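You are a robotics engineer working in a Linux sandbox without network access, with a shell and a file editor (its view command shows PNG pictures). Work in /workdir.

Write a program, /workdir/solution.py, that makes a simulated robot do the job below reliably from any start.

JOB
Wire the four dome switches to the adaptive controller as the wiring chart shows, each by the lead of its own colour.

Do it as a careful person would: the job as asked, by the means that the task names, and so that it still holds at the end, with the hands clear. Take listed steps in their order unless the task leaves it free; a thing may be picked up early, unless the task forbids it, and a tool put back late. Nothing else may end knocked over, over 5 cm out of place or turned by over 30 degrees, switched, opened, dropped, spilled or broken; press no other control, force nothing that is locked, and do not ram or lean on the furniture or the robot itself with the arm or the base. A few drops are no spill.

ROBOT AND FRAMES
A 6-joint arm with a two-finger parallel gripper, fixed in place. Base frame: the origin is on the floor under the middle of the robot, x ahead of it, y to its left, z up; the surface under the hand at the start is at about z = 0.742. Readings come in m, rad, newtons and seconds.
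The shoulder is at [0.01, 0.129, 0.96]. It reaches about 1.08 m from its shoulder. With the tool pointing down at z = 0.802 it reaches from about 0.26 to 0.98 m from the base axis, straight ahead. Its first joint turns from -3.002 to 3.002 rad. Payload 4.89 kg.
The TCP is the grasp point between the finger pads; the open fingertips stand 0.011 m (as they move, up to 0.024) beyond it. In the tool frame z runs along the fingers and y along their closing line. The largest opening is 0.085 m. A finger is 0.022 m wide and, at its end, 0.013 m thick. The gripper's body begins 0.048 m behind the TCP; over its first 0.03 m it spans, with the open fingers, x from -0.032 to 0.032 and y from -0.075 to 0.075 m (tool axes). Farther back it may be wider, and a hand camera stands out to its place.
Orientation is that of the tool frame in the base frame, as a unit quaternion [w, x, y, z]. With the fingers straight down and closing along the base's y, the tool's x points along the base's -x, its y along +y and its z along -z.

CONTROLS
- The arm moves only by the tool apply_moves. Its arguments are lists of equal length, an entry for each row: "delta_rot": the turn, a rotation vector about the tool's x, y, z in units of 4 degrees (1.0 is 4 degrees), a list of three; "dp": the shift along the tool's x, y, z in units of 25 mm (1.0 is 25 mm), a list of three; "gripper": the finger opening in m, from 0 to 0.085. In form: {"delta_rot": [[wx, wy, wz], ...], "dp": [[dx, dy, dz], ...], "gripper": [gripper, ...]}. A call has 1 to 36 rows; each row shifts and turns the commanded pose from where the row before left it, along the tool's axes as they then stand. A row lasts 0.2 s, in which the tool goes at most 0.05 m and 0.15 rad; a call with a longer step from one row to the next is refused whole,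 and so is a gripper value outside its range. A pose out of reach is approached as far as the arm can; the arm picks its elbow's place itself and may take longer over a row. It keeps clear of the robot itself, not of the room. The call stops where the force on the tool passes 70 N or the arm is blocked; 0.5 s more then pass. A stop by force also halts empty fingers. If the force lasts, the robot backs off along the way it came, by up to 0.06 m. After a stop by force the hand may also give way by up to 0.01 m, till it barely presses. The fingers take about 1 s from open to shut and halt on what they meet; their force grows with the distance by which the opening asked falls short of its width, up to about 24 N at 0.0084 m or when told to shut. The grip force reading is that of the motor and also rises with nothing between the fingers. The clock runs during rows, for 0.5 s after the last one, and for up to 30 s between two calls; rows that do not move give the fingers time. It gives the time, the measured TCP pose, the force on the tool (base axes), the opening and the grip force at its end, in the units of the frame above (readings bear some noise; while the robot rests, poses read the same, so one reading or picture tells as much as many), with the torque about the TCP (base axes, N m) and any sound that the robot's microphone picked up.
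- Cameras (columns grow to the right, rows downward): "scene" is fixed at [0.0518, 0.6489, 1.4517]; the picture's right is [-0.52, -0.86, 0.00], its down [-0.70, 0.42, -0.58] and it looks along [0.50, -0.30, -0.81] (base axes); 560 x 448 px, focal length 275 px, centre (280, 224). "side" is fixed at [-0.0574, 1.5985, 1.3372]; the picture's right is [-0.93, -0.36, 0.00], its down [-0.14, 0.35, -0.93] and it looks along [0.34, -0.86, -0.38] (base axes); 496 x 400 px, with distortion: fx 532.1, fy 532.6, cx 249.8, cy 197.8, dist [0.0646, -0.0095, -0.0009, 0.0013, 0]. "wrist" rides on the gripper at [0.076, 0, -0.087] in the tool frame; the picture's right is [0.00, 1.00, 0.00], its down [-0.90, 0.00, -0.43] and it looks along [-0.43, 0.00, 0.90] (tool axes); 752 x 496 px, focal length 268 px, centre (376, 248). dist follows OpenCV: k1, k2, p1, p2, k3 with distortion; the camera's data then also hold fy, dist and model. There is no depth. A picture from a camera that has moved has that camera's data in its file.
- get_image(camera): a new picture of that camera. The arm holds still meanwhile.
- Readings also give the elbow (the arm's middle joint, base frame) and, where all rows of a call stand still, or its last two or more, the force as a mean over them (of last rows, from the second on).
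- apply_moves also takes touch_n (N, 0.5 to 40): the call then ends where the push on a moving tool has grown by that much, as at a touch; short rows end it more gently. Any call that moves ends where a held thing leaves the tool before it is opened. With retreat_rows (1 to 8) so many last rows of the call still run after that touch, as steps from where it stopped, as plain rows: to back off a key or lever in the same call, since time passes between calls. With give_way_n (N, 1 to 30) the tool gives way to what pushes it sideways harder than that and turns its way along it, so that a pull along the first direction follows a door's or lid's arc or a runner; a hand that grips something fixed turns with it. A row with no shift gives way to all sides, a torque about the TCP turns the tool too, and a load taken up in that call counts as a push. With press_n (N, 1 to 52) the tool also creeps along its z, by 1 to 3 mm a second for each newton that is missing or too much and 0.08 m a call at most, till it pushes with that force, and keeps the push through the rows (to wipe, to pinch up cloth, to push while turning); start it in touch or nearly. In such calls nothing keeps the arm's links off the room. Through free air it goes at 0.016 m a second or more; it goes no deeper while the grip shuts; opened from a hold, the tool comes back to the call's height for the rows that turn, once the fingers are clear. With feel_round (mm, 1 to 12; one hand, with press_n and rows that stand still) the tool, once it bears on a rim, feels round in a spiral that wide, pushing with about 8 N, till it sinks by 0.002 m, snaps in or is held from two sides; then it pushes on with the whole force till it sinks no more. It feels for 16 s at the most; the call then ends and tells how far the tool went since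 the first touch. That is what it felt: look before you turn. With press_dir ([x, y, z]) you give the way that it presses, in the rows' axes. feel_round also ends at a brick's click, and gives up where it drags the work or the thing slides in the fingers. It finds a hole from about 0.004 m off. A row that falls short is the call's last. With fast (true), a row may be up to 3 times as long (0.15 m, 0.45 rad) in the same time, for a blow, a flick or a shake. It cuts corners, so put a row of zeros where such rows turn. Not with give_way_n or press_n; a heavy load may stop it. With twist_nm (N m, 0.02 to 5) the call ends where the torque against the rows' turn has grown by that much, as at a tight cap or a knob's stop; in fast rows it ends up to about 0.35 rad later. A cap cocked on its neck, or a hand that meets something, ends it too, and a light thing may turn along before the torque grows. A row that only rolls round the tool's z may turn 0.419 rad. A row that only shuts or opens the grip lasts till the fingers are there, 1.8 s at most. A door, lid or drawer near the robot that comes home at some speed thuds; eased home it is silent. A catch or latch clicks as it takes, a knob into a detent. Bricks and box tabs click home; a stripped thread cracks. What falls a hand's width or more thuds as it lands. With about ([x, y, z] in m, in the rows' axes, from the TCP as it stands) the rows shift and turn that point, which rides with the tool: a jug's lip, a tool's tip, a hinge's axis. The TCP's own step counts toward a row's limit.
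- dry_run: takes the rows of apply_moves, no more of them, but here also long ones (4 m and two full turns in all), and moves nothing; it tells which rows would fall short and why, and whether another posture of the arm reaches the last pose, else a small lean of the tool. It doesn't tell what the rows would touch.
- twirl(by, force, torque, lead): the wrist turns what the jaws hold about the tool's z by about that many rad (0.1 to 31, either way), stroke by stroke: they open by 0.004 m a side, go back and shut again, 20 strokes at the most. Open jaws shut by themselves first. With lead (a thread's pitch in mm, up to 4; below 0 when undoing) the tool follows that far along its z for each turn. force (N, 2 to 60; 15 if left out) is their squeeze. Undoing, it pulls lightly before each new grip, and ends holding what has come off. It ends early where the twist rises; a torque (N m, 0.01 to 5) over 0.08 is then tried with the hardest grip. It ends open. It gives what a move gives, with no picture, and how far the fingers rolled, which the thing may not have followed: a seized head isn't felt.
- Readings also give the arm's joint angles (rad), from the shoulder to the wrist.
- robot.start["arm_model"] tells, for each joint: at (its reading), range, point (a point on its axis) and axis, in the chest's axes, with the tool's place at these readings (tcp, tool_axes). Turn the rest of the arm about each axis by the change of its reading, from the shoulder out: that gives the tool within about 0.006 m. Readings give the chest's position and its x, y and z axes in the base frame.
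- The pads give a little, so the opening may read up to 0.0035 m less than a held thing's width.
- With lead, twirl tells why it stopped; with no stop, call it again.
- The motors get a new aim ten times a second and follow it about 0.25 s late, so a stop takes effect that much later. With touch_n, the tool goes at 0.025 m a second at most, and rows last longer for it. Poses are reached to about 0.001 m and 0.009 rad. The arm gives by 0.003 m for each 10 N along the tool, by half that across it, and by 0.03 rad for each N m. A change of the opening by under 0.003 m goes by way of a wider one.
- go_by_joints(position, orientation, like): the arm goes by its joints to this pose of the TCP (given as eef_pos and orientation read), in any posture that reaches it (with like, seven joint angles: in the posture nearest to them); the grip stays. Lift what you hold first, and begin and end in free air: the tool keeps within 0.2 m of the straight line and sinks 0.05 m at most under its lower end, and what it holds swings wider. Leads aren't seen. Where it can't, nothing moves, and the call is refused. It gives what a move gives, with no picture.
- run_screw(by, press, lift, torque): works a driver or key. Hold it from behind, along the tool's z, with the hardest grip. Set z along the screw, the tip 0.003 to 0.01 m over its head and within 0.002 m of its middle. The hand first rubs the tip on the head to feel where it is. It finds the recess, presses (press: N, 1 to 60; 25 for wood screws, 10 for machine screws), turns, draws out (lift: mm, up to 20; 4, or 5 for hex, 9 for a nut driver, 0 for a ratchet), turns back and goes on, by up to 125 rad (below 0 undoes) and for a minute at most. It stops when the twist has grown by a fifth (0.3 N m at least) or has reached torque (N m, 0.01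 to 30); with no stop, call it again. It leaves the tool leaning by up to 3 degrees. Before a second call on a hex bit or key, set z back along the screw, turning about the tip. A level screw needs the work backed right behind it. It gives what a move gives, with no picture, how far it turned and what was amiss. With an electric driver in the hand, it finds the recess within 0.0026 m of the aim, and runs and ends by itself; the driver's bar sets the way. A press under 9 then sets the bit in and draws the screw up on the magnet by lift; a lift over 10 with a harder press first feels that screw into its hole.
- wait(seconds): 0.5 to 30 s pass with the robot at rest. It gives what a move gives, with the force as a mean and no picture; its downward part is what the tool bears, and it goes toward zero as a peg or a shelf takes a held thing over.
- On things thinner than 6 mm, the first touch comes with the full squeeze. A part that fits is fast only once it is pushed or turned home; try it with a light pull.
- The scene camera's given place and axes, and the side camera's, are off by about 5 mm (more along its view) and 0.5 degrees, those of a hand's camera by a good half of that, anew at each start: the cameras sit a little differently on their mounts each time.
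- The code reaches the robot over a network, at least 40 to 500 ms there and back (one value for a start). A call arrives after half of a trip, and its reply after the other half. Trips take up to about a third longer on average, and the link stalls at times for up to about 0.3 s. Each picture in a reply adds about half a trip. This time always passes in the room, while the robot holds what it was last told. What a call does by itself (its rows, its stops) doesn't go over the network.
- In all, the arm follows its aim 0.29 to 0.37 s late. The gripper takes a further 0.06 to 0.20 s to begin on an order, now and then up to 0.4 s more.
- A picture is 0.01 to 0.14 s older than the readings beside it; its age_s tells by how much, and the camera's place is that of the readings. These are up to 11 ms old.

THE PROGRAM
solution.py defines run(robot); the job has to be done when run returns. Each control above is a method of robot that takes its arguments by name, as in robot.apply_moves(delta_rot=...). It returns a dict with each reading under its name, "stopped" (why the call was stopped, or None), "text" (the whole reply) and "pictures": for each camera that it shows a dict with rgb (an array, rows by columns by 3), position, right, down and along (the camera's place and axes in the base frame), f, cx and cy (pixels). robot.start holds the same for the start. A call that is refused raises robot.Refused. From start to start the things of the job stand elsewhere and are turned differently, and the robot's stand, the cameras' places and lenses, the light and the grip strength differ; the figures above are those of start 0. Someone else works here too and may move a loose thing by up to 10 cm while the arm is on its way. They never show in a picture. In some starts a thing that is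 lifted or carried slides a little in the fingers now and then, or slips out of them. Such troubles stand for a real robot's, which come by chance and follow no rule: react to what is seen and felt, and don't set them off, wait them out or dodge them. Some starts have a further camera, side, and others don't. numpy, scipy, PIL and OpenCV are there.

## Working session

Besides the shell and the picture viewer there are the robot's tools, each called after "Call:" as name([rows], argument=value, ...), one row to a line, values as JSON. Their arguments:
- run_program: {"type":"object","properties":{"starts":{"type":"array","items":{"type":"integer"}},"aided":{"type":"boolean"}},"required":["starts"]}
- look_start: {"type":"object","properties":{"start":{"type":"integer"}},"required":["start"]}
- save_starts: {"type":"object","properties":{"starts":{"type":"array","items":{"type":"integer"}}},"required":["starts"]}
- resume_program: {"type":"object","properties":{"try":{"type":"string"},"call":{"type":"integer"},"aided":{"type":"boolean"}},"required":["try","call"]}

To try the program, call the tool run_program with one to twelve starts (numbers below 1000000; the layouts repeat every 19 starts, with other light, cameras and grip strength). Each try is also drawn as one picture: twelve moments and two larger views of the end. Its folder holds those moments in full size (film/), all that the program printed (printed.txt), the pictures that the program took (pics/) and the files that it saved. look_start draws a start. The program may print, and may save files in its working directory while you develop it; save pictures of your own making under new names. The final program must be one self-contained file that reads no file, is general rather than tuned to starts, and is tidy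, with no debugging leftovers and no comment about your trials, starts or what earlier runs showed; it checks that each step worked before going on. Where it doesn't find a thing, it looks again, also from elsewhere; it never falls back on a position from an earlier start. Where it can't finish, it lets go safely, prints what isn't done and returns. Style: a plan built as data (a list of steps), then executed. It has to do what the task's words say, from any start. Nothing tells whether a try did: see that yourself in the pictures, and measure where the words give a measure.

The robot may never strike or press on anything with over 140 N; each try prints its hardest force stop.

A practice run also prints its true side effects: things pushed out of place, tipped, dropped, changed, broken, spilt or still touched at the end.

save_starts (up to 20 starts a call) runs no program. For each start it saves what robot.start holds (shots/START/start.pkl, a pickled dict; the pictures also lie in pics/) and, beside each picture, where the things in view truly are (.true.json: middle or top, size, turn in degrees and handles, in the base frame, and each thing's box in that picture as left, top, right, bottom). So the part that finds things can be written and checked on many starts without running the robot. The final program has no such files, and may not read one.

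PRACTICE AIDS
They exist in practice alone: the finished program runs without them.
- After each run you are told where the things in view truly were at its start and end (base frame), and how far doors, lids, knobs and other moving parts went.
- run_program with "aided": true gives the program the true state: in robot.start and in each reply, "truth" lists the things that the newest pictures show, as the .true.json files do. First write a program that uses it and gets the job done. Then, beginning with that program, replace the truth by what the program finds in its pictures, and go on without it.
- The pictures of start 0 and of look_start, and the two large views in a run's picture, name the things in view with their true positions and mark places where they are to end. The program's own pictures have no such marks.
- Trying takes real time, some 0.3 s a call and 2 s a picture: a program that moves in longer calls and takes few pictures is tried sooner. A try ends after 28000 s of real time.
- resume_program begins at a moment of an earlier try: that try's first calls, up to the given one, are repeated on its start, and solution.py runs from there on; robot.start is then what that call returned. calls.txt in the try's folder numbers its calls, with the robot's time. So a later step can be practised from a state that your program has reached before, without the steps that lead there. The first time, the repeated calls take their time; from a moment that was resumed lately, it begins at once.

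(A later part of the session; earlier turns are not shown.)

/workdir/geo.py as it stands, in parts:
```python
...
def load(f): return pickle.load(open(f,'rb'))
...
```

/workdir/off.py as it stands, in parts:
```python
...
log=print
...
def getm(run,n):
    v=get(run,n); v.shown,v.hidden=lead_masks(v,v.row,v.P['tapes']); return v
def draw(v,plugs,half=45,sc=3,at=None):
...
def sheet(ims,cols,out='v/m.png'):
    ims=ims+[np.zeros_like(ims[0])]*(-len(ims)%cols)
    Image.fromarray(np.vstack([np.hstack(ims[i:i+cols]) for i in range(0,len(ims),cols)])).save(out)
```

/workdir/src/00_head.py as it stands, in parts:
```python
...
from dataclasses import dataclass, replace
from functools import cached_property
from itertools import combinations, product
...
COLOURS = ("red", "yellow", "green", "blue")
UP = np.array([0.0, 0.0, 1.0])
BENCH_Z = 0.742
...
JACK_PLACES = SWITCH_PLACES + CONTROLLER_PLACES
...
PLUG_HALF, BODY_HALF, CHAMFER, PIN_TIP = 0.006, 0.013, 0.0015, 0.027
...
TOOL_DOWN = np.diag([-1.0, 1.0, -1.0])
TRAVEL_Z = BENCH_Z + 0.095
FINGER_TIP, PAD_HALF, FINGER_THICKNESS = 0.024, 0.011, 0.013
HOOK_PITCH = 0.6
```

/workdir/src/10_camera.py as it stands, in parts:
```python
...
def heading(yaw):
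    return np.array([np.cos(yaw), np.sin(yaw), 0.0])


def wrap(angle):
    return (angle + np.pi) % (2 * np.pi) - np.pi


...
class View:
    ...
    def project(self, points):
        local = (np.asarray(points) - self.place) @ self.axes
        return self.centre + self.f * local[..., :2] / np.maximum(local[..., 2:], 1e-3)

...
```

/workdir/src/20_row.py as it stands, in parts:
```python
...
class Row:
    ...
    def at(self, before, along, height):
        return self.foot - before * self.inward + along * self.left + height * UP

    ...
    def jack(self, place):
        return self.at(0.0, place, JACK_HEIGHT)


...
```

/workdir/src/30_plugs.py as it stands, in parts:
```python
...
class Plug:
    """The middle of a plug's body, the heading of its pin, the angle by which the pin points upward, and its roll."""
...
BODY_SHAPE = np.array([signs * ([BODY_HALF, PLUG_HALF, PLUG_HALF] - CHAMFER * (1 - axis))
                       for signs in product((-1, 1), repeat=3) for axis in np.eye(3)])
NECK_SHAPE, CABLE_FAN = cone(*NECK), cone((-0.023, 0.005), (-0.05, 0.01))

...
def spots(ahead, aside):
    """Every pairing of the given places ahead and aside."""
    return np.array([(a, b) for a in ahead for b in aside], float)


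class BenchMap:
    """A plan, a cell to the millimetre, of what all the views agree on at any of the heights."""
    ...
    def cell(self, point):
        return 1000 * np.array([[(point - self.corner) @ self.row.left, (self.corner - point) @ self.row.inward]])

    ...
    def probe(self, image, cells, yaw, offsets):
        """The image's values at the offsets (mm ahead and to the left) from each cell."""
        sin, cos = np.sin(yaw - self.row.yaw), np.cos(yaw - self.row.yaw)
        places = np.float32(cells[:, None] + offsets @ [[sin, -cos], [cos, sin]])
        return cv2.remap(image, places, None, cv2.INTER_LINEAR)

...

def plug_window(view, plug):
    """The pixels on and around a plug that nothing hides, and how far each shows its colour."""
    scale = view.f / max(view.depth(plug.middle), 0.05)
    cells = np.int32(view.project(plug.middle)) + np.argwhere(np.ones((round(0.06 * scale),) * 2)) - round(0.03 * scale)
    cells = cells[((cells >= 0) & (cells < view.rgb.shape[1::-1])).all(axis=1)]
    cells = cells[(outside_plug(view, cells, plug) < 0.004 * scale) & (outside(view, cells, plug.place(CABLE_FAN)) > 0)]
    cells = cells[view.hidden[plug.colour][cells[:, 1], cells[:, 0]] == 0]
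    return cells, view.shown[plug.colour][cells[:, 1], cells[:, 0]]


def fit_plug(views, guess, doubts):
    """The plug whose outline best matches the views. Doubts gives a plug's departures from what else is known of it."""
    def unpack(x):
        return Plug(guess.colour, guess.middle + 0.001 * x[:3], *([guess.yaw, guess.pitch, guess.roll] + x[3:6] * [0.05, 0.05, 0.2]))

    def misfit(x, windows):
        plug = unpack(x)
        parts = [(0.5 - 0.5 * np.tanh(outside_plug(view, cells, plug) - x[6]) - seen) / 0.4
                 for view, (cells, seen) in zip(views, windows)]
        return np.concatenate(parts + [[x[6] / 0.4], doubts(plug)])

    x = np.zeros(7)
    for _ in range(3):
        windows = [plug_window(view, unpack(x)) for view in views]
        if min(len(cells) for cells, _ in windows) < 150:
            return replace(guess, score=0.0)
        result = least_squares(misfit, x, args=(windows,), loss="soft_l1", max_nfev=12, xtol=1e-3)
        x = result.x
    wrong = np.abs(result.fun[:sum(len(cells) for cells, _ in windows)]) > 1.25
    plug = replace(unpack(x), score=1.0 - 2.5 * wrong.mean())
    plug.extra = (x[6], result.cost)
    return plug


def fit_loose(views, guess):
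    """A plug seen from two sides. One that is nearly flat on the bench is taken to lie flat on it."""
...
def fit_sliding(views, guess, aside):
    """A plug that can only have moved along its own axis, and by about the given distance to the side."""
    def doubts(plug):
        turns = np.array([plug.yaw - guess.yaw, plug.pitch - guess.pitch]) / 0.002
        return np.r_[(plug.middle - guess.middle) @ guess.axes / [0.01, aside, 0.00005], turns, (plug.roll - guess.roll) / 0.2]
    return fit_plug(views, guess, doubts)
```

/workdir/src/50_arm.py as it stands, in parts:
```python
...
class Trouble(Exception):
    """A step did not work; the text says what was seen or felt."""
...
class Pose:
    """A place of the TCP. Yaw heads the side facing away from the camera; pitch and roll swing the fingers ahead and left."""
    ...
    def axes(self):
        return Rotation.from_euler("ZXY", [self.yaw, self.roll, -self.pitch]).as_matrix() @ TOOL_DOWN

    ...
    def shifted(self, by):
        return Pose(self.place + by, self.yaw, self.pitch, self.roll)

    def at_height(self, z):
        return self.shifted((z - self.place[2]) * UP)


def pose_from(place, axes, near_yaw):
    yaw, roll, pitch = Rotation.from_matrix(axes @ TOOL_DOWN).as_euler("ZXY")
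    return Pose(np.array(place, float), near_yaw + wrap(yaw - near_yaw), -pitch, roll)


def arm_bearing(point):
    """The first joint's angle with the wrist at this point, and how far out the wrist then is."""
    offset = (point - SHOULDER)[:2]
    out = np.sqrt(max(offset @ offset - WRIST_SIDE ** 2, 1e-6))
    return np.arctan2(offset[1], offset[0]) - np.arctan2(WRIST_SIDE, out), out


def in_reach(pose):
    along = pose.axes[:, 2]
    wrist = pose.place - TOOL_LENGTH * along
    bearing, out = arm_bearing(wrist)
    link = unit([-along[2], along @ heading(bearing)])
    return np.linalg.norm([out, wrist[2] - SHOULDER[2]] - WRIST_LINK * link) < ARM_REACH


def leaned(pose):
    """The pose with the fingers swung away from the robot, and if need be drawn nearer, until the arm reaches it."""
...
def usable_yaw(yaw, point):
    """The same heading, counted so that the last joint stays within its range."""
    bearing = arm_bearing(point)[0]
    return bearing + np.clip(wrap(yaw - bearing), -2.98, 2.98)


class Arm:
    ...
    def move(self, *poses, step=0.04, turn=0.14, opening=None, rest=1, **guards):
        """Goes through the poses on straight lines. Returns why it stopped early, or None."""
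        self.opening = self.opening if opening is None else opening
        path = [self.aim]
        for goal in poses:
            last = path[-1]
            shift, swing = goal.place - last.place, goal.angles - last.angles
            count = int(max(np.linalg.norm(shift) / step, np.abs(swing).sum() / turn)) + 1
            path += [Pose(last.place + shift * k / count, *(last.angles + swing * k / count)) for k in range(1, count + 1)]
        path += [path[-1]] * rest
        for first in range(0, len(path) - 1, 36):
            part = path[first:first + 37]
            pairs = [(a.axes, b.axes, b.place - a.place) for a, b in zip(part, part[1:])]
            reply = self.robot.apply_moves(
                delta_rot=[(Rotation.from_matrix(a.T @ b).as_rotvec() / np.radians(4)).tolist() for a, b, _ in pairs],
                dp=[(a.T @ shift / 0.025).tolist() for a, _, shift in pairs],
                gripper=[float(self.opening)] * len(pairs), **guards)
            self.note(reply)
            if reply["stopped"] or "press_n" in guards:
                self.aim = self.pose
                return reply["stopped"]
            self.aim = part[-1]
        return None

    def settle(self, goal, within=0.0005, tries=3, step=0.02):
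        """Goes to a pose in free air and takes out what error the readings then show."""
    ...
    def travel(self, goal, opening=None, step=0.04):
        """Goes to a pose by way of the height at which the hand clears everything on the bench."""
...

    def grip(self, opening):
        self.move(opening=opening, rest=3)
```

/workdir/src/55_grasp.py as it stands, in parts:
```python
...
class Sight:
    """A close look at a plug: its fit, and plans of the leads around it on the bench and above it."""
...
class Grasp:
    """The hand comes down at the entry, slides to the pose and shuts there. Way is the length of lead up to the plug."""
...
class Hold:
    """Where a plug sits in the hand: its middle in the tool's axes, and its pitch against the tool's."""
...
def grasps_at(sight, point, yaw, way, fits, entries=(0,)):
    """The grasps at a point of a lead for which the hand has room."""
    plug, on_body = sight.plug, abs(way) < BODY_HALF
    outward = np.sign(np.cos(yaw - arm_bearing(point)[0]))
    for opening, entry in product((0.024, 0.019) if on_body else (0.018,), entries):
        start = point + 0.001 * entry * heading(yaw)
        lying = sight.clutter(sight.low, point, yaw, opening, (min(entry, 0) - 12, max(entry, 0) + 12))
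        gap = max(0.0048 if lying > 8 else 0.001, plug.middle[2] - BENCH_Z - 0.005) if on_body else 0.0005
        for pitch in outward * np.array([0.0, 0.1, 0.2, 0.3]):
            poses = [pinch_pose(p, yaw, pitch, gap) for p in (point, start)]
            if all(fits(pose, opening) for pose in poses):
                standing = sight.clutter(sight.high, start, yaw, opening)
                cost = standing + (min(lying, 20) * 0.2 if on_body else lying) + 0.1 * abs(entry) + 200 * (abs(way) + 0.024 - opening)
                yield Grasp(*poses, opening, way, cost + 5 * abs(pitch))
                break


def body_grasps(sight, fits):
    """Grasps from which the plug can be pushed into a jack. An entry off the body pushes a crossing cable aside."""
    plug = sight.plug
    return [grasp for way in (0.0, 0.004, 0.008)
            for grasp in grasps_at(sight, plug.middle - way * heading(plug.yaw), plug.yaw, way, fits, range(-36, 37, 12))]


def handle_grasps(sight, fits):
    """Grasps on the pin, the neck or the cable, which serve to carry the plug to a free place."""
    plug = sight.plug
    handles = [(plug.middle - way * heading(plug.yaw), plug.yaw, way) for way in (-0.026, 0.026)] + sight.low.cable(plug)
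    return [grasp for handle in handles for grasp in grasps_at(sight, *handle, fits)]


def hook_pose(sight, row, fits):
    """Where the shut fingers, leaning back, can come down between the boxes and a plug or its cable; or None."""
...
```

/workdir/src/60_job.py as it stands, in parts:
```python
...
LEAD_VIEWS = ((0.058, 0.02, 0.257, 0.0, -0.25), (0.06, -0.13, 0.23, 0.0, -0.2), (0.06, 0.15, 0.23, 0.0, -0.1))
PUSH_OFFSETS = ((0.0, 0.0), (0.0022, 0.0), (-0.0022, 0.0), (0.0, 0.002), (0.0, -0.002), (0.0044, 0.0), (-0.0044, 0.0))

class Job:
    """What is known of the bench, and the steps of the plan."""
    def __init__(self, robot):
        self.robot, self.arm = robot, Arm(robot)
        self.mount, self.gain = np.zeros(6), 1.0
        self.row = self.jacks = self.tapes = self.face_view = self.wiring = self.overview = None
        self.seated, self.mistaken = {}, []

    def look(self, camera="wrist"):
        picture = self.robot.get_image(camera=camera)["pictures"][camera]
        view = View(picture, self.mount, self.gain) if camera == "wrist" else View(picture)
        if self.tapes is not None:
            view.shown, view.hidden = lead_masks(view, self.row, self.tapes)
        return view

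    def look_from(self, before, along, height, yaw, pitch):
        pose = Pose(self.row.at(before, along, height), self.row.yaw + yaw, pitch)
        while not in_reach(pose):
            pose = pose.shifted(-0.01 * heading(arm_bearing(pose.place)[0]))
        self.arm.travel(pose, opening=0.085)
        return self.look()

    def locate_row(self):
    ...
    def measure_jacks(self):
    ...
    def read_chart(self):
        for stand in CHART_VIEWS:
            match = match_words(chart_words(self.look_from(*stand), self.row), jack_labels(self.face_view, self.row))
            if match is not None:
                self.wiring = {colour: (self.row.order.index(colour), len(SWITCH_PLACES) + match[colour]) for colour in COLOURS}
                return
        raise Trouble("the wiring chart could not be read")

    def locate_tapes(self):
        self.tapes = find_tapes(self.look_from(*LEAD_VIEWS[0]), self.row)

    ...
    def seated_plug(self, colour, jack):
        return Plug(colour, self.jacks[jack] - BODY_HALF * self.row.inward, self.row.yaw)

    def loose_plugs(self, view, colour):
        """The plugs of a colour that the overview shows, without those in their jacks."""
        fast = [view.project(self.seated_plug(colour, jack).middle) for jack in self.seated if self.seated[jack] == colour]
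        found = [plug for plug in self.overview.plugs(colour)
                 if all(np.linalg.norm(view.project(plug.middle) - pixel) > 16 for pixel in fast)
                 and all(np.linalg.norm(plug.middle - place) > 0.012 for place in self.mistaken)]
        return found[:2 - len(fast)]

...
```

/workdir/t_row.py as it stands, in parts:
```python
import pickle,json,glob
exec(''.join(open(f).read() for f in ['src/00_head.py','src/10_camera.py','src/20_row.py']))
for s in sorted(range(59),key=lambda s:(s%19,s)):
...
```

```bash
cd /workdir && cp -r src src_v1 && python3 - <<'E'
import re
def sub(f,a,b):
    s=open(f).read(); assert s.count(a)==1,(f,a,s.count(a)); open(f,'w').write(s.replace(a,b))
f='src/50_arm.py'
sub(f,'''    def at_height(self, z):
        return self.shifted((z - self.place[2]) * UP)
''','''    def at_height(self, z):
        return self.shifted((z - self.place[2]) * UP)

    @property
    def lean(self):
        """Pitch and roll as one complex number that points, in the base's plan, the way that the fingers swing."""
        return complex(self.pitch, self.roll) * np.exp(1j * self.yaw)

    def toward(self, goal, share):
        yaw = self.yaw + share * (goal.yaw - self.yaw)
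        swing = (self.lean + share * (goal.lean - self.lean)) * np.exp(-1j * yaw)
        return Pose(self.place + share * (goal.place - self.place), yaw, swing.real, swing.imag)
''')
sub(f,'''            shift, swing = goal.place - last.place, goal.angles - last.angles
            count = int(max(np.linalg.norm(shift) / step, np.abs(swing).sum() / turn)) + 1
            path += [Pose(last.place + shift * k / count, *(last.angles + swing * k / count)) for k in range(1, count + 1)]
''','''            swing = abs(goal.yaw - last.yaw) + abs(goal.lean - last.lean)
            count = int(max(np.linalg.norm(goal.place - last.place) / step, swing / turn)) + 1
            path += [last.toward(goal, k / count) for k in range(1, count + 1)]
''')
sub(f,'''            if reply["stopped"] or "press_n" in guards:
                self.aim = self.pose
                return reply["stopped"]
''','''            stopped = reply["stopped"] or ("out of reach" if "out of reach" in reply["text"] else None)
            if stopped:
                self.aim = self.pose
                return stopped
''')
sub(f,'''    def grip(self, opening):
        self.move(opening=opening, rest=3)
''','''    def grip(self, opening):
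        self.move(opening=opening, rest=3)

    @property
    def holding(self):
        return self.opening == 0.0 and self.width > 0.008

    def carry(self, *poses, step=0.012, **guards):
        """Takes a held plug through the poses."""
        stopped = self.move(*poses, step=step, **guards)
        if not self.holding:
            raise Trouble("the plug slipped from the fingers")
        if stopped:
            raise Trouble(f"the hand was held up with the plug ({stopped})")
''')
f='src/55_grasp.py'
sub(f,"200 * (abs(way) + 0.024 - opening)","200 * (abs(way - 0.003) + 0.024 - opening)")
sub(f,"for way in (0.0, 0.004, 0.008)","for way in (0.0, 0.003, 0.008)")
sub('src/00_head.py','TRAVEL_Z = BENCH_Z + 0.095\n','TRAVEL_Z = BENCH_Z + 0.095\nHANGING_HEIGHT = 0.425\n')
sub('src/30_plugs.py','''    plug = replace(unpack(x), score=1.0 - 2.5 * wrong.mean())
    plug.extra = (x[6], result.cost)
    return plug
''','''    return replace(unpack(x), score=1.0 - 2.5 * wrong.mean())
''')
s=open('src/60_job.py').read()
head=s[:s.index('    def loose_plugs(self')]
head=head.replace("        self.seated, self.mistaken = {}, []\n","        self.seated = {}\n")
head=head.replace("PUSH_OFFSETS = ((0.0, 0.0), (0.0022, 0.0), (-0.0022, 0.0), (0.0, 0.002), (0.0, -0.002), (0.0044, 0.0), (-0.0044, 0.0))",
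"PUSH_OFFSETS = ((0.0, 0.0), (0.0022, 0.0), (-0.0022, 0.0), (0.0044, 0.0), (0.0, 0.002), (0.0, -0.002), (-0.0044, 0.0))\nCLEAN_GRASP, SEATED_GAP = 20, 0.0012")
body='''    def jacks_with(self, colour):
        return [jack for jack in self.seated if self.seated[jack] == colour]

    def loose_plugs(self, view, colour):
        """What looks like plugs of a colour in the overview, without those in their jacks."""
        fast = [view.project(self.seated_plug(colour, jack).middle) for jack in self.jacks_with(colour)]
        return [plug for plug in self.overview.plugs(colour)
                if all(np.linalg.norm(view.project(plug.middle) - pixel) > 16 for pixel in fast)][:3]

    def survey(self, colours, first=0):
        """The loose plugs of these colours; where one is missing, from further viewpoints."""
        def clear(plugs):
            return sum(plug.score > 0.55 and abs(self.row.along(plug.middle)) < 0.32 for plug in plugs)

        best = {colour: [] for colour in colours}
        for stand in np.roll(LEAD_VIEWS, -first, axis=0):
            view = self.look_from(*stand)
            self.overview = BenchMap([view], self.row, self.row.at(0.15, 0.0, 0.0), (0.18, 0.40), [PLUG_HALF])
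            for colour in colours:
                best[colour] = max(best[colour], self.loose_plugs(view, colour), key=lambda plugs: (clear(plugs), len(plugs)))
            if all(clear(best[colour]) + len(self.jacks_with(colour)) >= 2 for colour in colours):
                break
        log("survey", {c: [(round(self.row.before(p.middle) * 1e3), round(self.row.along(p.middle) * 1e3), round(p.yaw, 1), round(p.score, 2)) for p in best[c]] for c in best})
        return best

    def crowding(self, colour, point):
        """How awkward a place is for a plug, by the other leads around it and by the edges of the work area."""
        around = spots(range(-44, 45, 2), range(-44, 45, 2))
        weights = np.exp(-(around ** 2).sum(axis=1) / (2 * 20 ** 2))
        others = self.overview.probe(self.overview.others(colour), self.overview.cell(point), 0.0, around)[0]
        beyond = max(0.085 - self.row.before(point), 0.0) + max(abs(self.row.along(point)) - 0.27, 0.0)
        return 4 * others @ weights / weights.sum() + 10 * beyond

    def examine(self, plug):
        """Looks at a plug from beside and from behind, and follows it if it has been moved. None if it is not there."""
        for _ in range(3):
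            yaw = usable_yaw(plug.yaw, plug.middle)
            across = yaw - np.pi / 2 * (1 if yaw > self.row.yaw else -1)
            views = []
            for turn in (across, yaw):
                self.arm.travel(leaned(Pose(plug.middle, turn).at_height(TRAVEL_Z + 0.005)), opening=0.085)
                views.append(self.look())
            fitted = max(self.plug_fits(views, plug), key=lambda other: other.score, default=None)
            log("examine", self.robot.n, plug.colour, fitted and (fitted.middle.round(4), np.round([fitted.yaw, fitted.pitch, fitted.roll, fitted.score], 2)))
            if fitted is None:
                return None
            moved = np.linalg.norm((fitted.middle - plug.middle)[:2]) > 0.02 or abs(wrap(fitted.yaw - plug.yaw)) > 0.6
            plug = fitted
            if not moved and plug.score > 0.7:
                low, high = (BenchMap(views, self.row, plug.middle, (0.12, 0.12), heights)
                             for heights in ((0.002, 0.005), np.arange(0.012, 0.06, 0.004)))
                return Sight(plug, low, high)
        return None

    def plug_fits(self, views, guess):
        """Fits of the plug nearest to the guess, taken to lie ever higher above the bench until one matches."""
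        fast = [views[1].project(self.seated_plug(guess.colour, jack).middle) for jack in self.jacks_with(guess.colour)]
        for height in (PLUG_HALF, 0.016, 0.026, 0.036):
            found = [plug for plug in BenchMap(views[1:], self.row, guess.middle, (0.16, 0.16), [height]).plugs(guess.colour)
                     if all(np.linalg.norm(views[1].project(plug.middle) - pixel) > 16 for pixel in fast)]
            if found:
                near = min(found, key=lambda other: np.linalg.norm(other.middle - guess.middle) + 0.05 * (1 - other.score))
                fitted = fit_loose(views, replace(near, middle=np.append(near.middle[:2], BENCH_Z + height)))
                yield fitted
                if fitted.score > 0.8:
                    return

    def take(self, grasp):
        """Comes down over a plug or cable and shuts the fingers on it."""
        arm, on_body = self.arm, abs(grasp.way) < BODY_HALF
        arm.travel(grasp.entry.at_height(max(arm.aim.place[2], TRAVEL_Z)), opening=grasp.opening)
        arm.settle(grasp.entry.shifted(0.025 * UP), within=0.0008, tries=1)
        pose = grasp.pose
        if arm.move(grasp.entry, step=0.004, touch_n=3):
            short = arm.pose.place[2] - pose.place[2]
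            if short > (0.005 if on_body else 0.0015):
                raise Trouble("the fingers came down on something")
            pose = pose.shifted(max(short + 0.001, 0.0) * UP)
        if arm.move(pose, step=0.004, touch_n=4):
            raise Trouble("the fingers were held up beside the plug")
        arm.grip(0.0)
        if on_body and arm.width > 0.0135:
            arm.grip(grasp.opening)
            arm.move(pose.at_height(max(pose.place[2], BENCH_Z + FINGER_TIP + 0.005)))
            arm.grip(0.0)
        if not (0.0095 < arm.width < 0.0135 if on_body else 0.0005 < arm.width < 0.0135):
            raise Trouble(f"the fingers shut to {1000 * arm.width:.1f} mm, which is not the lead")

    def let_go(self):
        """Opens the fingers a little and draws them up."""
        arm = self.arm
        if arm.aim.place[2] < TRAVEL_Z - 0.001:
            if arm.opening < 0.018:
                arm.grip(0.018)
            arm.move(arm.aim.at_height(TRAVEL_Z), step=0.012, rest=0)

    def lay_down(self, pose):
        """Sets what the fingers hold on the bench at this pose and leaves it."""
        above = [place.at_height(max(place.place[2], TRAVEL_Z)) for place in (self.arm.aim, pose)]
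        self.arm.move(*above, pose.shifted(0.025 * UP), step=0.02)
        self.arm.move(pose.shifted(0.001 * UP), step=0.004, touch_n=3)
        self.let_go()

    def free_place(self, colour, origin, distance, alongs):
        """A clear place for a plug, about this far from the origin, not under a wired lead and within its cable's reach."""
        def cost(point):
            before, along = self.row.before(point), self.row.along(point)
            covered = sum(max(0.2 - before, 0.0) for first, last in loops if first - 0.05 < along < last + 0.05)
            taut = sum(max(np.linalg.norm(point - self.jacks[jack]) - 0.28, 0.0) for jack in self.jacks_with(colour))
            detour = abs(np.linalg.norm(point - origin) - distance)
            return self.crowding(colour, point) + 10 * (covered + taut) + 4 * detour + (not in_reach(Pose(1.04 * point, 0.0)))

        loops = [sorted(JACK_PLACES[jack] for jack in self.wiring[other]) for other in COLOURS if len(self.jacks_with(other)) == 2]
        return min((self.row.at(before, along, PLUG_HALF) for before in np.arange(0.12, 0.23, 0.02) for along in alongs), key=cost)

    def move_aside(self, plug, grasp):
        """Carries a plug, by whatever part of its lead the grasp takes, to a free place."""
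        self.take(grasp)
        place = self.free_place(plug.colour, plug.middle, 0.09, np.arange(-0.24, 0.25, 0.02))
        goal = leaned(grasp.pose.shifted((place - plug.middle) * [1, 1, 0]))
        beyond = goal.shifted(0.6 * max(grasp.way - 0.03, 0.0) * heading(goal.yaw))
        height = max(TRAVEL_Z, BENCH_Z + 0.05 + grasp.way)
        snagged = self.arm.move(*(leaned(pose.at_height(height)) for pose in (grasp.pose, beyond)), touch_n=3)
        self.lay_down(grasp.pose if snagged else goal)

    def sweep_out(self, hook):
        """Pushes a plug away from the boxes with the shut fingers."""
        arm = self.arm
        arm.travel(hook.at_height(TRAVEL_Z), opening=0.0)
        arm.settle(hook.shifted(0.02 * UP))
        if arm.move(hook, step=0.003, touch_n=3):
            arm.move(arm.aim.shifted(0.0007 * UP))
        way = max(0.105 - self.row.before(hook.place), 0.04)
        arm.move(arm.aim.shifted(-way * self.row.inward), step=0.005, touch_n=6)
        arm.move(arm.aim.shifted(0.008 * self.row.inward + 0.008 * UP), arm.aim.at_height(TRAVEL_Z), step=0.02, rest=0)

    def make_room(self, sights, tried):
        """Brings one of the plugs, none of which can be taken as it lies, to where it can. Tried counts the earlier goes."""
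        options = []
        for sight in sights:
            grasps = body_grasps(sight, self.fits)
            hook = None if grasps or self.row.before(sight.plug.middle) > 0.08 else hook_pose(sight, self.row, self.fits)
            if hook is not None:
                options.append((CLEAN_GRASP, partial(self.sweep_out, hook)))
            options += [(grasp.cost, partial(self.move_aside, sight.plug, grasp))
                        for grasp in sorted(handle_grasps(sight, self.fits) + grasps[:1], key=lambda grasp: grasp.cost)[:4:3]]
        options.sort(key=lambda option: option[0])
        log("room", tried, [(round(c), f.func.__name__, getattr(f.args[-1], "way", None)) for c, f in options])
        if not options:
            raise Trouble("the hand has no room at the plug")
        options[tried // 2 % len(options)][1]()

    def pick_up(self, plug, grasp):
        """Takes a plug by its body and lifts it off the bench."""
        self.take(grasp)
        pose = self.arm.pose
        self.arm.carry(grasp.entry.at_height(pose.place[2] + 0.002), grasp.entry.at_height(pose.place[2] + 0.014), step=0.006)
        return Hold(plug.colour, pose.axes.T @ (plug.middle - pose.place) * [1, 0, 1], plug.pitch - pose.pitch)

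    def pay_out(self, colour, jack):
        """Draws the lead up until it hangs free, then lays it down from a clear place for its other plug toward the jack."""
        arm, row, start = self.arm, self.row, self.arm.aim
        along = np.clip(row.along(start.place), -0.2, 0.2)
        arm.carry(leaned(start.at_height(TRAVEL_Z)), leaned(Pose(row.at(0.2, along, 0.13), start.yaw)),
                  leaned(Pose(row.at(0.2, along, HANGING_HEIGHT), start.yaw)), touch_n=3)
        self.look()
        bend = row.at(0.14, JACK_PLACES[jack] - 0.02, 0.0)
        place = self.free_place(colour, bend, 0.24, np.arange(-0.24, JACK_PLACES[jack] - 0.15, 0.02))
        yaw = np.arctan2(*(bend - place)[1::-1])
        log("pay out", round(row.before(place), 3), round(row.along(place), 3), round(yaw, 2))
        arm.carry(leaned(Pose(place + 0.03 * heading(yaw), yaw).at_height(BENCH_Z + HANGING_HEIGHT)), rest=6)
        self.look()
        arm.carry(leaned(Pose(bend + 0.17 * UP, yaw)))
        self.look()

    def in_hand(self, hold):
        """The hold as the picture now shows it."""
        view, pose = self.look(), self.arm.pose
        for side in (1, -1):
            pad = np.array(list(product((-0.03, PAD_HALF), (side * 0.0035, side * 0.02), (0.012, FINGER_TIP))))
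            hide(view, hold.colour, pose.place + pad @ pose.axes.T)
        guess = hold.plug(pose)
        plug = fit_sliding([view], guess, 0.001)
        ahead, left, _ = (plug.middle - guess.middle) @ guess.axes
        log("in hand", self.robot.n, round(ahead * 1e3, 1), round(left * 1e3, 1), round(plug.score, 2), self.arm.width, (hold.offset * 1e3).round(1), round(hold.tilt, 2))
        if plug.score < 0.5 or hold.offset[0] - ahead > 0.003:
            raise Trouble(f"the {hold.colour} plug has shifted in the fingers")
        return replace(hold, offset=hold.offset + [-ahead, left, 0.0])

    def push_in(self, hold, jack):
        """Carries the held plug before its jack and pushes it home; where the pin meets the face, tries higher and lower."""
        arm, row, aim = self.arm, self.row, self.jacks[jack]
        outward = np.sign(np.sin(arm_bearing(aim)[0] - row.yaw))
        roll = next((r for r in outward * np.arange(0.0, 0.5, 0.05)
                     if in_reach(hold.pose(aim + 0.02 * row.inward, row.yaw, r).at_height(TRAVEL_Z))), 0.45)
        ready = hold.pose(aim - 0.016 * row.inward, row.yaw, roll)
        arm.carry(leaned(arm.aim.at_height(max(arm.aim.place[2], TRAVEL_Z))), ready.shifted(-0.03 * row.inward).at_height(TRAVEL_Z),
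                  ready, touch_n=3)
        hold = self.in_hand(hold)
        for up, aside in PUSH_OFFSETS:
            front = hold.pose(aim + up * UP + aside * row.left, row.yaw, roll)
            arm.settle(front.shifted(-0.004 * row.inward))
            arm.heard.clear()
            for force in (14, 22):
                arm.move(arm.aim.shifted((0.022 - (arm.aim.place - front.place) @ row.inward) * row.inward), step=0.002, touch_n=force)
                depth = (arm.pose.place - front.place) @ row.inward
                log("push", up, aside, force, round(depth * 1e3, 1), arm.heard)
                if arm.heard or depth < 0.004:
                    break
            if arm.heard or depth > 0.009:
                return
            arm.carry(arm.aim.shifted(-(depth + 0.004) * row.inward), step=0.004)
        raise Trouble(f"the {hold.colour} plug did not go into its jack")

    def gap_at(self, colour, jack):
        """How far a plug stands out of a jack, or None if no view shows one there."""
        home = self.seated_plug(colour, jack)
        for yaw in (0.0, 0.7, -0.7):
            self.arm.travel(leaned(Pose(home.middle, self.row.yaw + yaw).at_height(TRAVEL_Z)), opening=0.085)
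            view = self.look()
            hide(view, colour, home.place(MIRRORED_SHAPE), but=home.place(BODY_SHAPE))
            plug = fit_sliding([view], home, 0.0003)
            gap = (home.middle - plug.middle) @ self.row.inward
            log("gap", self.robot.n, colour, jack, round(gap * 1e3, 1), round(plug.score, 2))
            if plug.score > 0.6:
                return gap
        return None

    def press_home(self, colour, jack, gap):
        """Takes a plug that stands out of its jack and pushes it in."""
        arm, inward = self.arm, self.row.inward
        middle = self.seated_plug(colour, jack).middle - (gap + 0.004) * inward
        hand = leaned(Pose(middle, self.row.yaw).at_height(TRAVEL_Z))
        hand = Pose(np.zeros(3), hand.yaw, 0.1, hand.roll)
        pose = hand.shifted(middle - (FINGER_TIP - 0.005) * hand.axes[:, 2])
        self.take(Grasp(pose, pose, 0.018, 0.004, 0.0))
        arm.move(arm.aim.shifted((gap + 0.008) * inward), step=0.002, touch_n=20)
        log("pressed", round((arm.pose.place - pose.place) @ inward * 1e3, 1), arm.heard)
        self.let_go()

    def secure(self, colour, jack):
        """Whether the jack holds its plug all the way in. One that stands out is pressed home."""
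        self.seated.pop(jack, None)
        for last in (False, False, True):
            gap = self.gap_at(colour, jack)
            if gap is None:
                return False
            self.seated[jack] = colour
            if gap < SEATED_GAP or last:
                return gap < SEATED_GAP
            self.press_home(colour, jack, gap)

    def fetch(self, colour, tried, moves):
        """A loose plug of the colour with a clean grasp on it; if there is none, makes room and returns None."""
        plugs = self.survey([colour], tried // 2)[colour]
        sights = []
        for plug in sorted(plugs, key=lambda plug: self.crowding(colour, plug.middle) - plug.score + 0.3 * self.row.along(plug.middle)):
            sight = self.examine(plug) if len(sights) + len(self.jacks_with(colour)) < 2 else None
            if sight is not None:
                sights.append(sight)
                grasp = min(body_grasps(sight, self.fits), key=lambda grasp: grasp.cost, default=None)
                log("grasp", grasp and (grasp.way, grasp.opening, round(grasp.cost, 1), round(grasp.pose.pitch, 2), round(grasp.pose.place[2], 4), round(np.linalg.norm(grasp.entry.place - grasp.pose.place), 3)))
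                if grasp is not None and grasp.cost < CLEAN_GRASP and tried % 3 < 2:
                    return sight.plug, grasp
        if not sights:
            raise Trouble(f"no loose {colour} plug is in view")
        self.make_room(sights, moves)
        return None

    def put_back(self, pose):
        """Leaves the hand empty and above the bench; a plug that it still holds is laid down at the pose."""
        if self.arm.holding and pose is not None:
            if self.row.before(self.arm.aim.place) < 0.04:
                self.arm.move(self.arm.aim.shifted(-0.02 * self.row.inward), step=0.006)
            self.lay_down(pose)
        self.let_go()

    def plug_in(self, colour, jack):
        """Puts one end of a lead into a jack."""
        tried, moves, last = 0, 0, None
        for _ in range(12):
            grasp = None
            try:
                found = self.fetch(colour, tried, moves)
                if found is None:
                    tried, moves = 0, moves + 1
                    continue
                plug, grasp = found
                hold = self.pick_up(plug, grasp)
                if not self.jacks_with(colour):
                    self.pay_out(colour, jack)
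                self.push_in(hold, jack)
                self.let_go()
                if self.secure(colour, jack) or jack in self.seated:
                    return
            except Trouble as trouble:
                log("TROUBLE", trouble)
                last = trouble
                self.put_back(grasp and grasp.pose)
                if jack in self.seated:
                    return
            tried += 1
        raise Trouble(f"the {colour} plug could not be put in ({last})")

    def wiring_steps(self):
        """The leads nearest the boxes come first, so that the hanging loops cover few plugs."""
        plugs = self.survey(COLOURS)
        colours = sorted(COLOURS, key=lambda colour: max([self.row.before(plug.middle) for plug in plugs[colour][:2]], default=1.0))
        return [(colour, jack) for colour in colours for jack in sorted(self.wiring[colour], key=lambda jack: -JACK_PLACES[jack])]
'''
open('src/60_job.py','w').write(head+body)
sub('src/00_head.py','from functools import cached_property','from functools import cached_property, partial')
sub('src/30_plugs.py','NECK_SHAPE, CABLE_FAN =','MIRRORED_SHAPE = 1.5 * BODY_SHAPE + [2.5 * BODY_HALF, 0.0, 0.0]\nNECK_SHAPE, CABLE_FAN =')
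sub('src/30_plugs.py','''def plug_window(view, plug):''','''def hide(view, colour, points, but=None):
    """Leaves the outline of a convex body out of the fits for a colour, but not the outline of a second body."""
    mask = np.zeros(view.rgb.shape[:2], np.uint8)
    for value, corners in enumerate((points, but)):
        if corners is not None:
            cv2.fillConvexPoly(mask, cv2.convexHull(np.int32(np.round(view.project(corners)))), 1 - value)
    view.hidden[colour] = np.maximum(view.hidden[colour], mask)


def plug_window(view, plug):''')
E
cat > try1.py <<'E'
def run(robot):
    j=Job(robot); j.locate_row(); j.measure_jacks(); j.read_chart(); j.locate_tapes()
    for c,k in j.wiring_steps():
        log("STEP",c,k)
        try: j.plug_in(c,k)
        except Trouble as t: log("FAILED",t); print("not done:",t)
    for k,c in sorted(j.seated.items(), key=lambda e: JACK_PLACES[e[0]]):
        try: log("CHECK",c,k,j.secure(c,k))
        except Trouble as t: log("FAILED",t); j.let_go()
    j.look_from(*LEAD_VIEWS[0]); log("END", j.seated)
E
cat > t_gap.py <<'E'
exec(open('off.py').read())
for d in sorted(glob.glob('runs/013_*')):
    run=d[5:]
    for l in open(d+'/log.txt'):
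        if l.startswith('gap'):
            _,n,c,k,g,s=l.split(); v=getm(run,int(n)); k=int(k)
            home=Plug(c,v.row.jack(JACK_PLACES[k])-BODY_HALF*v.row.inward,v.row.yaw)
            hide(v,c,home.place(MIRRORED_SHAPE),but=home.place(BODY_SHAPE))
            p=fit_sliding([v],home,0.0003)
            T=[t for t in v.P['truth'] if t['name']==c+' plug']; t=min(T,key=lambda t:np.linalg.norm(np.array(t['middle'])-home.middle))
            print(run,n,c,k,g,'->',round((home.middle-p.middle)@v.row.inward*1e3,1),round(p.score,2),t['middle'])
E
python3 t_gap.py
```

```text
Traceback (most recent call last):
  File "/workdir/t_gap.py", line 10, in <module>
    T=[t for t in v.P['truth'] if t['name']==c+' plug']; t=min(T,key=lambda t:np.linalg.norm(np.array(t['middle'])-home.middle))
                                                           ~~~^^^^^^^^^^^^^^^^^^^^^^^^^^^^^^^^^^^^^^^^^^^^^^^^^^^^^^^^^^^^^^^^^^
  File "/workdir/t_gap.py", line 10, in <lambda>
    T=[t for t in v.P['truth'] if t['name']==c+' plug']; t=min(T,key=lambda t:np.linalg.norm(np.array(t['middle'])-home.middle))
                                                                                                      ~^^^^^^^^^^
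KeyError: 'middle'
```

```bash
cd /workdir && python3 - <<'E'
import pickle
P=pickle.load(open('runs/013_start12/p240.pkl','rb'))
for t in P['truth']: print(t)
E
```

```text
{'name': 'green lead', 'centre': [0.325, 0.708, 0.744], 'corners': [[0.338, 0.878, 0.748], [0.313, 0.537, 0.748], [0.313, 0.537, 0.748], [0.338, 0.878, 0.748]], 'top_z': 0.748}
{'name': 'green plug', 'centre': [0.339, 0.901, 0.748], 'size': [0.012, 0.012, 0.05], 'yaw': -94.0, 'tilt': 90, 'foot_top_z': [0.742, 0.754]}
{'name': 'green plug', 'centre': [0.311, 0.514, 0.748], 'size': [0.012, 0.012, 0.05], 'yaw': -179.0, 'tilt': 90, 'foot_top_z': [0.742, 0.754]}
{'name': 'red lead', 'centre': [0.387, 0.699, 0.744], 'corners': [[0.376, 0.527, 0.748], [0.376, 0.527, 0.748], [0.403, 0.871, 0.748], [0.403, 0.871, 0.748]], 'top_z': 0.748}
{'name': 'red plug', 'centre': [0.405, 0.894, 0.748], 'size': [0.012, 0.012, 0.05], 'yaw': -104.0, 'tilt': 90, 'foot_top_z': [0.742, 0.754]}
{'name': 'red plug', 'centre': [0.377, 0.504, 0.748], 'size': [0.012, 0.012, 0.05], 'yaw': -81.0, 'tilt': 90, 'foot_top_z': [0.742, 0.754]}
{'name': 'blue lead', 'centre': [0.417, 0.595, 0.757], 'corners': [[0.384, 0.662, 0.747], [0.426, 0.515, 0.763], [0.49, 0.503, 0.774], [0.488, 0.654, 0.773]], 'top_z': 0.774}
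{'name': 'blue plug', 'centre': [0.511, 0.655, 0.774], 'size': [0.012, 0.012, 0.05], 'yaw': 6.0, 'tilt': 91, 'foot_top_z': [0.767, 0.78]}
{'name': 'blue plug', 'centre': [0.513, 0.503, 0.774], 'size': [0.012, 0.012, 0.05], 'yaw': 90.0, 'tilt': 90, 'foot_top_z': [0.768, 0.78]}
{'name': 'yellow lead', 'centre': [0.476, 0.726, 0.817], 'corners': [[0.452, 0.671, 0.804], [0.496, 0.677, 0.827], [0.485, 0.817, 0.774], [0.466, 0.809, 0.779]], 'top_z': 0.856}
{'name': 'yellow plug', 'centre': [0.508, 0.817, 0.774], 'size': [0.012, 0.012, 0.05], 'yaw': 91.0, 'tilt': 90, 'foot_top_z': [0.766, 0.782]}
{'name': 'yellow plug', 'centre': [0.513, 0.685, 0.774], 'size': [0.012, 0.012, 0.05], 'yaw': 91.0, 'tilt': 90, 'foot_top_z': [0.768, 0.78]}
{'name': 'wiring chart', 'centre': [0.754, 0.64, 0.875], 'size': [0.42, 0.193, 0.265], 'yaw': -82.0, 'tilt': 0, 'foot_top_z': [0.742, 1.007]}
{'name': 'green arcade button', 'centre': [0.514, 0.941, 0.759], 'size': [0.033, 0.033, 0.033], 'yaw': 90.0, 'tilt': 0, 'foot_top_z': [0.742, 0.775]}
{'name': 'white arcade button', 'centre': [0.577, 0.941, 0.759], 'size': [0.027, 0.027, 0.033], 'yaw': 90.0, 'tilt': 0, 'foot_top_z': [0.742, 0.775]}
{'name': 'white arcade button', 'centre': [0.514, 1.003, 0.759], 'size': [0.027, 0.027, 0.033], 'yaw': 90.0, 'tilt': 0, 'foot_top_z': [0.742, 0.775]}
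```

```bash
cd /workdir && sed -i "s/t\['middle'\]/t['centre']/g" t_gap.py && python3 t_gap.py
```

```text
013_start0 99 yellow 4 -3.6 -> -1.7 0.99 [0.463, 0.585, 0.774]
013_start0 124 yellow 0 0.1 -> 0.1 0.84 [0.463, 0.717, 0.774]
013_start0 151 green 6 -3.0 -> -1.8 1.0 [0.463, 0.525, 0.774]
013_start0 184 green 3 -0.3 -> -1.8 0.86 [0.463, 0.333, 0.774]
013_start0 211 blue 5 -3.9 -> -1.6 0.98 [0.463, 0.555, 0.774]
013_start0 238 blue 2 -0.4 -> -1.5 0.87 [0.463, 0.403, 0.774]
013_start0 264 red 1 -0.2 -> -0.1 0.84 [0.463, 0.647, 0.774]
013_start0 290 red 8 -3.5 -> -2.1 0.98 [0.463, 0.465, 0.774]
013_start12 86 yellow 4 -3.7 -> -2.4 0.97 [0.513, 0.685, 0.774]
013_start12 139 yellow 0 1.0 -> 1.0 0.88 [0.511, 0.817, 0.774]
013_start12 170 blue 2 0.2 -> -1.2 0.85 [0.513, 0.503, 0.774]
013_start12 240 blue 5 -5.6 -> 1.6 0.93 [0.511, 0.655, 0.774]
013_start12 267 red 1 -0.0 -> -0.0 0.81 [0.513, 0.747, 0.774]
013_start12 300 red 8 -3.2 -> -2.3 0.98 [0.513, 0.565, 0.774]
013_start12 326 green 6 -0.3 -> -1.3 0.99 [0.512, 0.625, 0.774]
013_start12 353 green 3 -0.2 -> -0.0 0.84 [0.513, 0.433, 0.774]
013_start6 120 red 1 0.1 -> 0.2 0.83 [0.513, 0.697, 0.774]
013_start6 164 red 8 -4.2 -> -1.4 1.0 [0.513, 0.515, 0.774]
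013_start6 188 blue 5 -4.5 -> -1.1 0.99 [0.513, 0.605, 0.774]
013_start6 214 blue 2 -0.0 -> -0.0 0.87 [0.513, 0.453, 0.774]
013_start6 239 yellow 4 -3.8 -> -0.9 0.99 [0.513, 0.635, 0.774]
013_start6 284 yellow 0 0.2 -> 0.4 0.83 [0.512, 0.767, 0.774]
013_start6 311 green 6 -0.5 -> -1.7 0.98 [0.513, 0.575, 0.774]
013_start6 338 green 3 -0.3 -> -1.8 0.88 [0.513, 0.383, 0.774]
013_start7 75 blue 2 0.3 -> 0.4 0.86 [0.613, 0.453, 0.774]
013_start7 100 blue 5 -3.2 -> -2.4 0.99 [0.613, 0.605, 0.774]
013_start7 127 yellow 4 -2.8 -> -2.2 0.99 [0.613, 0.635, 0.774]
013_start7 154 yellow 0 0.1 -> 0.1 0.87 [0.613, 0.767, 0.774]
013_start7 181 red 1 1.0 -> 1.2 0.82 [0.612, 0.697, 0.774]
013_start7 207 red 8 -2.4 -> -1.9 1.0 [0.613, 0.515, 0.774]
013_start7 233 green 6 -3.3 -> -2.0 0.99 [0.613, 0.575, 0.774]
013_start7 260 green 3 0.1 -> 0.2 0.87 [0.613, 0.383, 0.774]
```

```bash
cd /workdir && cat > t_gap2.py <<'E'
exec(open('off.py').read())
ims=[]
for run,n,c,k in [('013_start0',184,'green',3),('013_start0',290,'red',8),('013_start12',139,'yellow',0),('013_start12',240,'blue',5),('013_start7',181,'red',1),('013_start7',100,'blue',5)]:
    v=getm(run,n)
    home=Plug(c,v.row.jack(JACK_PLACES[k])-BODY_HALF*v.row.inward,v.row.yaw)
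    hide(v,c,home.place(MIRRORED_SHAPE),but=home.place(BODY_SHAPE))
    a=draw(v,[home],half=40,sc=4)
    v.rgb=np.dstack([v.shown[c]*255,v.shown[c]*255,np.maximum(v.shown[c]*255,v.hidden[c]*160)])
    ims.append(np.vstack([a,draw(v,[home],half=40,sc=4)]))
sheet(ims,6)
E
python3 t_gap2.py
```

```text
(no output)
```

View /workdir/v/m.png

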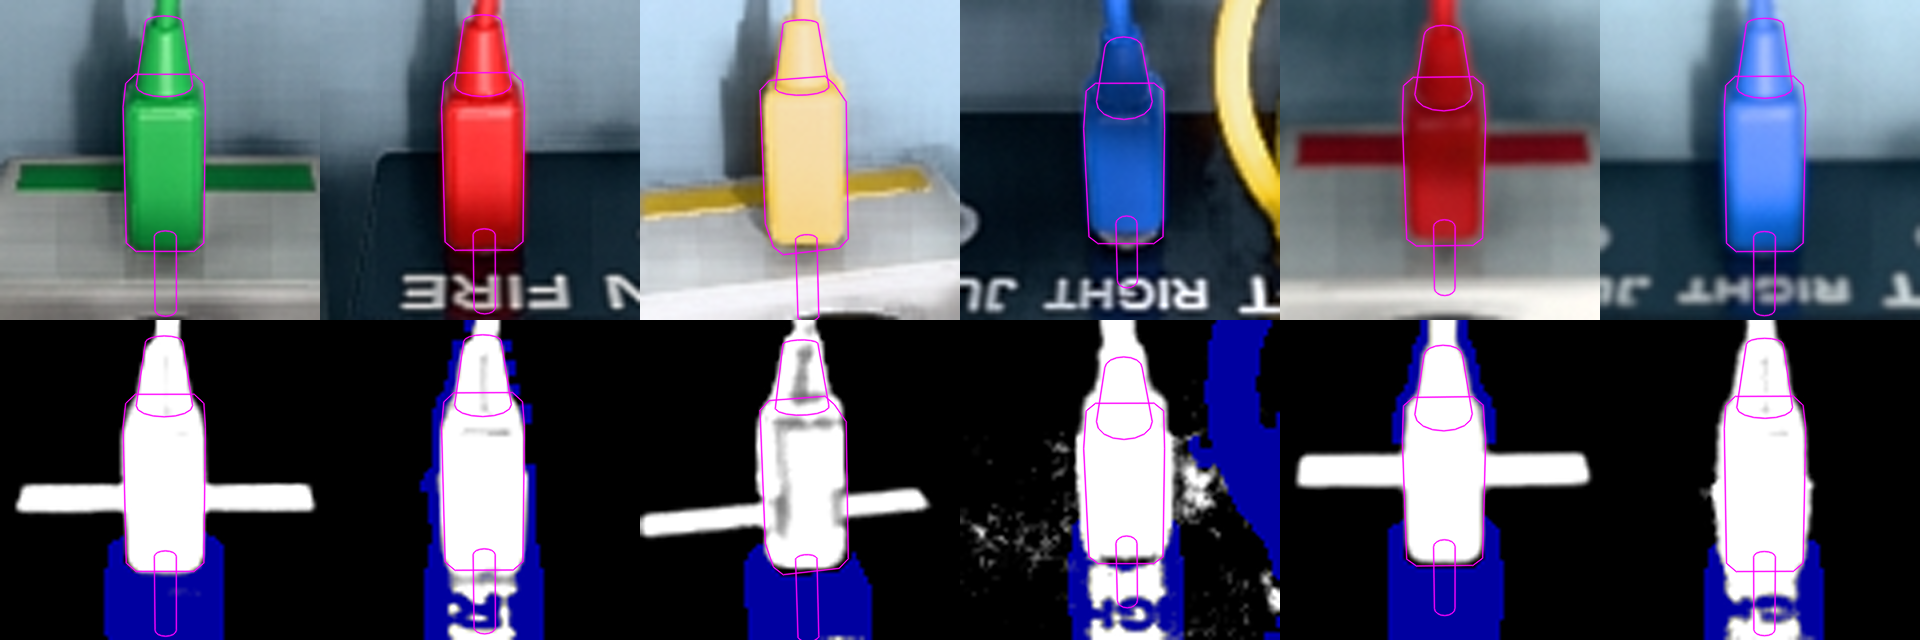

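```bash
cd /workdir && sed -i 's/CLEAN_GRASP, SEATED_GAP = 20, 0.0012/CLEAN_GRASP, SEATED_GAP = 20, 0.0007/' src/60_job.py && sed -i 's/                return gap < SEATED_GAP$/                return gap < 2 * SEATED_GAP/' src/60_job.py && cat src/*.py dev.py try1.py > solution.py && python3 -m pyflakes solution.py 2>/dev/null | head; python3 -c "import solution"
```

```text
(no output)
```

Call:
run_program(starts=[12,9], aided=true)

```text
start 12: the program ran to its end; ended at 557 s after 275 calls; force stops 0; side effects: none; picture: runs/015_start12/film.png
truly, at the start (base frame, m): green lead middle [0.325, 0.708, 0.744]; green plug middle [0.339, 0.901, 0.748], turned -90.0 degrees; green plug middle [0.311, 0.514, 0.748], turned -97.0 degrees; red lead middle [0.391, 0.7, 0.744]; red plug middle [0.405, 0.894, 0.748], turned -104.0 degrees; red plug middle [0.377, 0.507, 0.748], turned -89.0 degrees; blue lead middle [0.467, 0.55, 0.745]; blue plug middle [0.473, 0.738, 0.748], turned -99.0 degrees; blue plug middle [0.474, 0.359, 0.748], turned -94.0 degrees; yellow lead middle [0.468, 0.63, 0.746]; yellow plug middle [0.45, 0.82, 0.748], turned -134.0 degrees; yellow plug middle [0.481, 0.44, 0.75], turned -21.0 degrees
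truly, at the end (base frame, m): green lead middle [0.45, 0.5, 0.761]; green plug middle [0.513, 0.433, 0.774], turned -178.0 degrees; green plug middle [0.513, 0.625, 0.774], turned 54.0 degrees; red lead middle [0.418, 0.668, 0.755]; red plug middle [0.513, 0.565, 0.774], turned -120.0 degrees; red plug middle [0.513, 0.747, 0.774], turned -116.0 degrees; blue lead middle [0.448, 0.544, 0.753]; blue plug middle [0.513, 0.503, 0.774], turned 147.0 degrees; blue plug middle [0.513, 0.655, 0.774], turned 80.0 degrees; yellow lead middle [0.415, 0.761, 0.755]; yellow plug middle [0.513, 0.817, 0.774], turned 91.0 degrees; yellow plug middle [0.513, 0.685, 0.774], turned -64.0 degrees; wiring chart middle [0.754, 0.64, 0.875], turned -82.0 degrees; green arcade button middle [0.514, 0.941, 0.759], turned 90.0 degrees; white arcade button middle [0.577, 0.941, 0.759], turned 90.0 degrees; encoder roller middle [0.556, 0.297, 0.76], turned -90.0 degrees

start 9: the program ran to its end; ended at 557 s after 262 calls; force stops 0; side effects: none; picture: runs/015_start9/film.png
truly, at the start (base frame, m): green lead middle [0.271, 0.694, 0.744]; green plug middle [0.289, 0.887, 0.748], turned -91.0 degrees; green plug middle [0.254, 0.501, 0.748], turned -98.0 degrees; red lead middle [0.381, 0.715, 0.745]; red plug middle [0.33, 0.902, 0.748], turned -158.0 degrees; red plug middle [0.432, 0.528, 0.748], turned -18.0 degrees; blue lead middle [0.391, 0.544, 0.746]; blue plug middle [0.402, 0.738, 0.748], turned -109.0 degrees; blue plug middle [0.408, 0.35, 0.748], turned 153.0 degrees; yellow lead middle [0.383, 0.621, 0.744]; yellow plug middle [0.371, 0.813, 0.748], turned -110.0 degrees; yellow plug middle [0.401, 0.428, 0.748], turned -2.0 degrees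; blue screwdriver middle [0.335, 0.29, 0.757], turned 0.0 degrees; encoder roller middle [0.506, 0.297, 0.76], turned -90.0 degrees; encoder roller middle [0.506, 0.246, 0.76], turned -90.0 degrees; wiring chart middle [0.735, 0.639, 0.875], turned -90.0 degrees
truly, at the end (base frame, m): green lead middle [0.391, 0.503, 0.761]; green plug middle [0.463, 0.433, 0.774], turned -105.0 degrees; green plug middle [0.463, 0.625, 0.774], turned -11.0 degrees; red lead middle [0.369, 0.665, 0.755]; red plug middle [0.463, 0.747, 0.774], turned -137.0 degrees; red plug middle [0.463, 0.565, 0.774], turned -12.0 degrees; blue lead middle [0.364, 0.587, 0.755]; blue plug middle [0.463, 0.503, 0.774], turned -71.0 degrees; blue plug middle [0.463, 0.655, 0.774], turned 109.0 degrees; yellow lead middle [0.397, 0.708, 0.758]; yellow plug middle [0.463, 0.685, 0.774], turned 149.0 degrees; yellow plug middle [0.463, 0.817, 0.774], turned -91.0 degrees; wiring chart middle [0.735, 0.639, 0.875], turned -90.0 degrees; green arcade button middle [0.464, 0.941, 0.759], turned 90.0 degrees; white arcade button middle [0.527, 0.941, 0.759], turned 90.0 degrees; encoder roller middle [0.506, 0.297, 0.76], turned -90.0 degrees
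```

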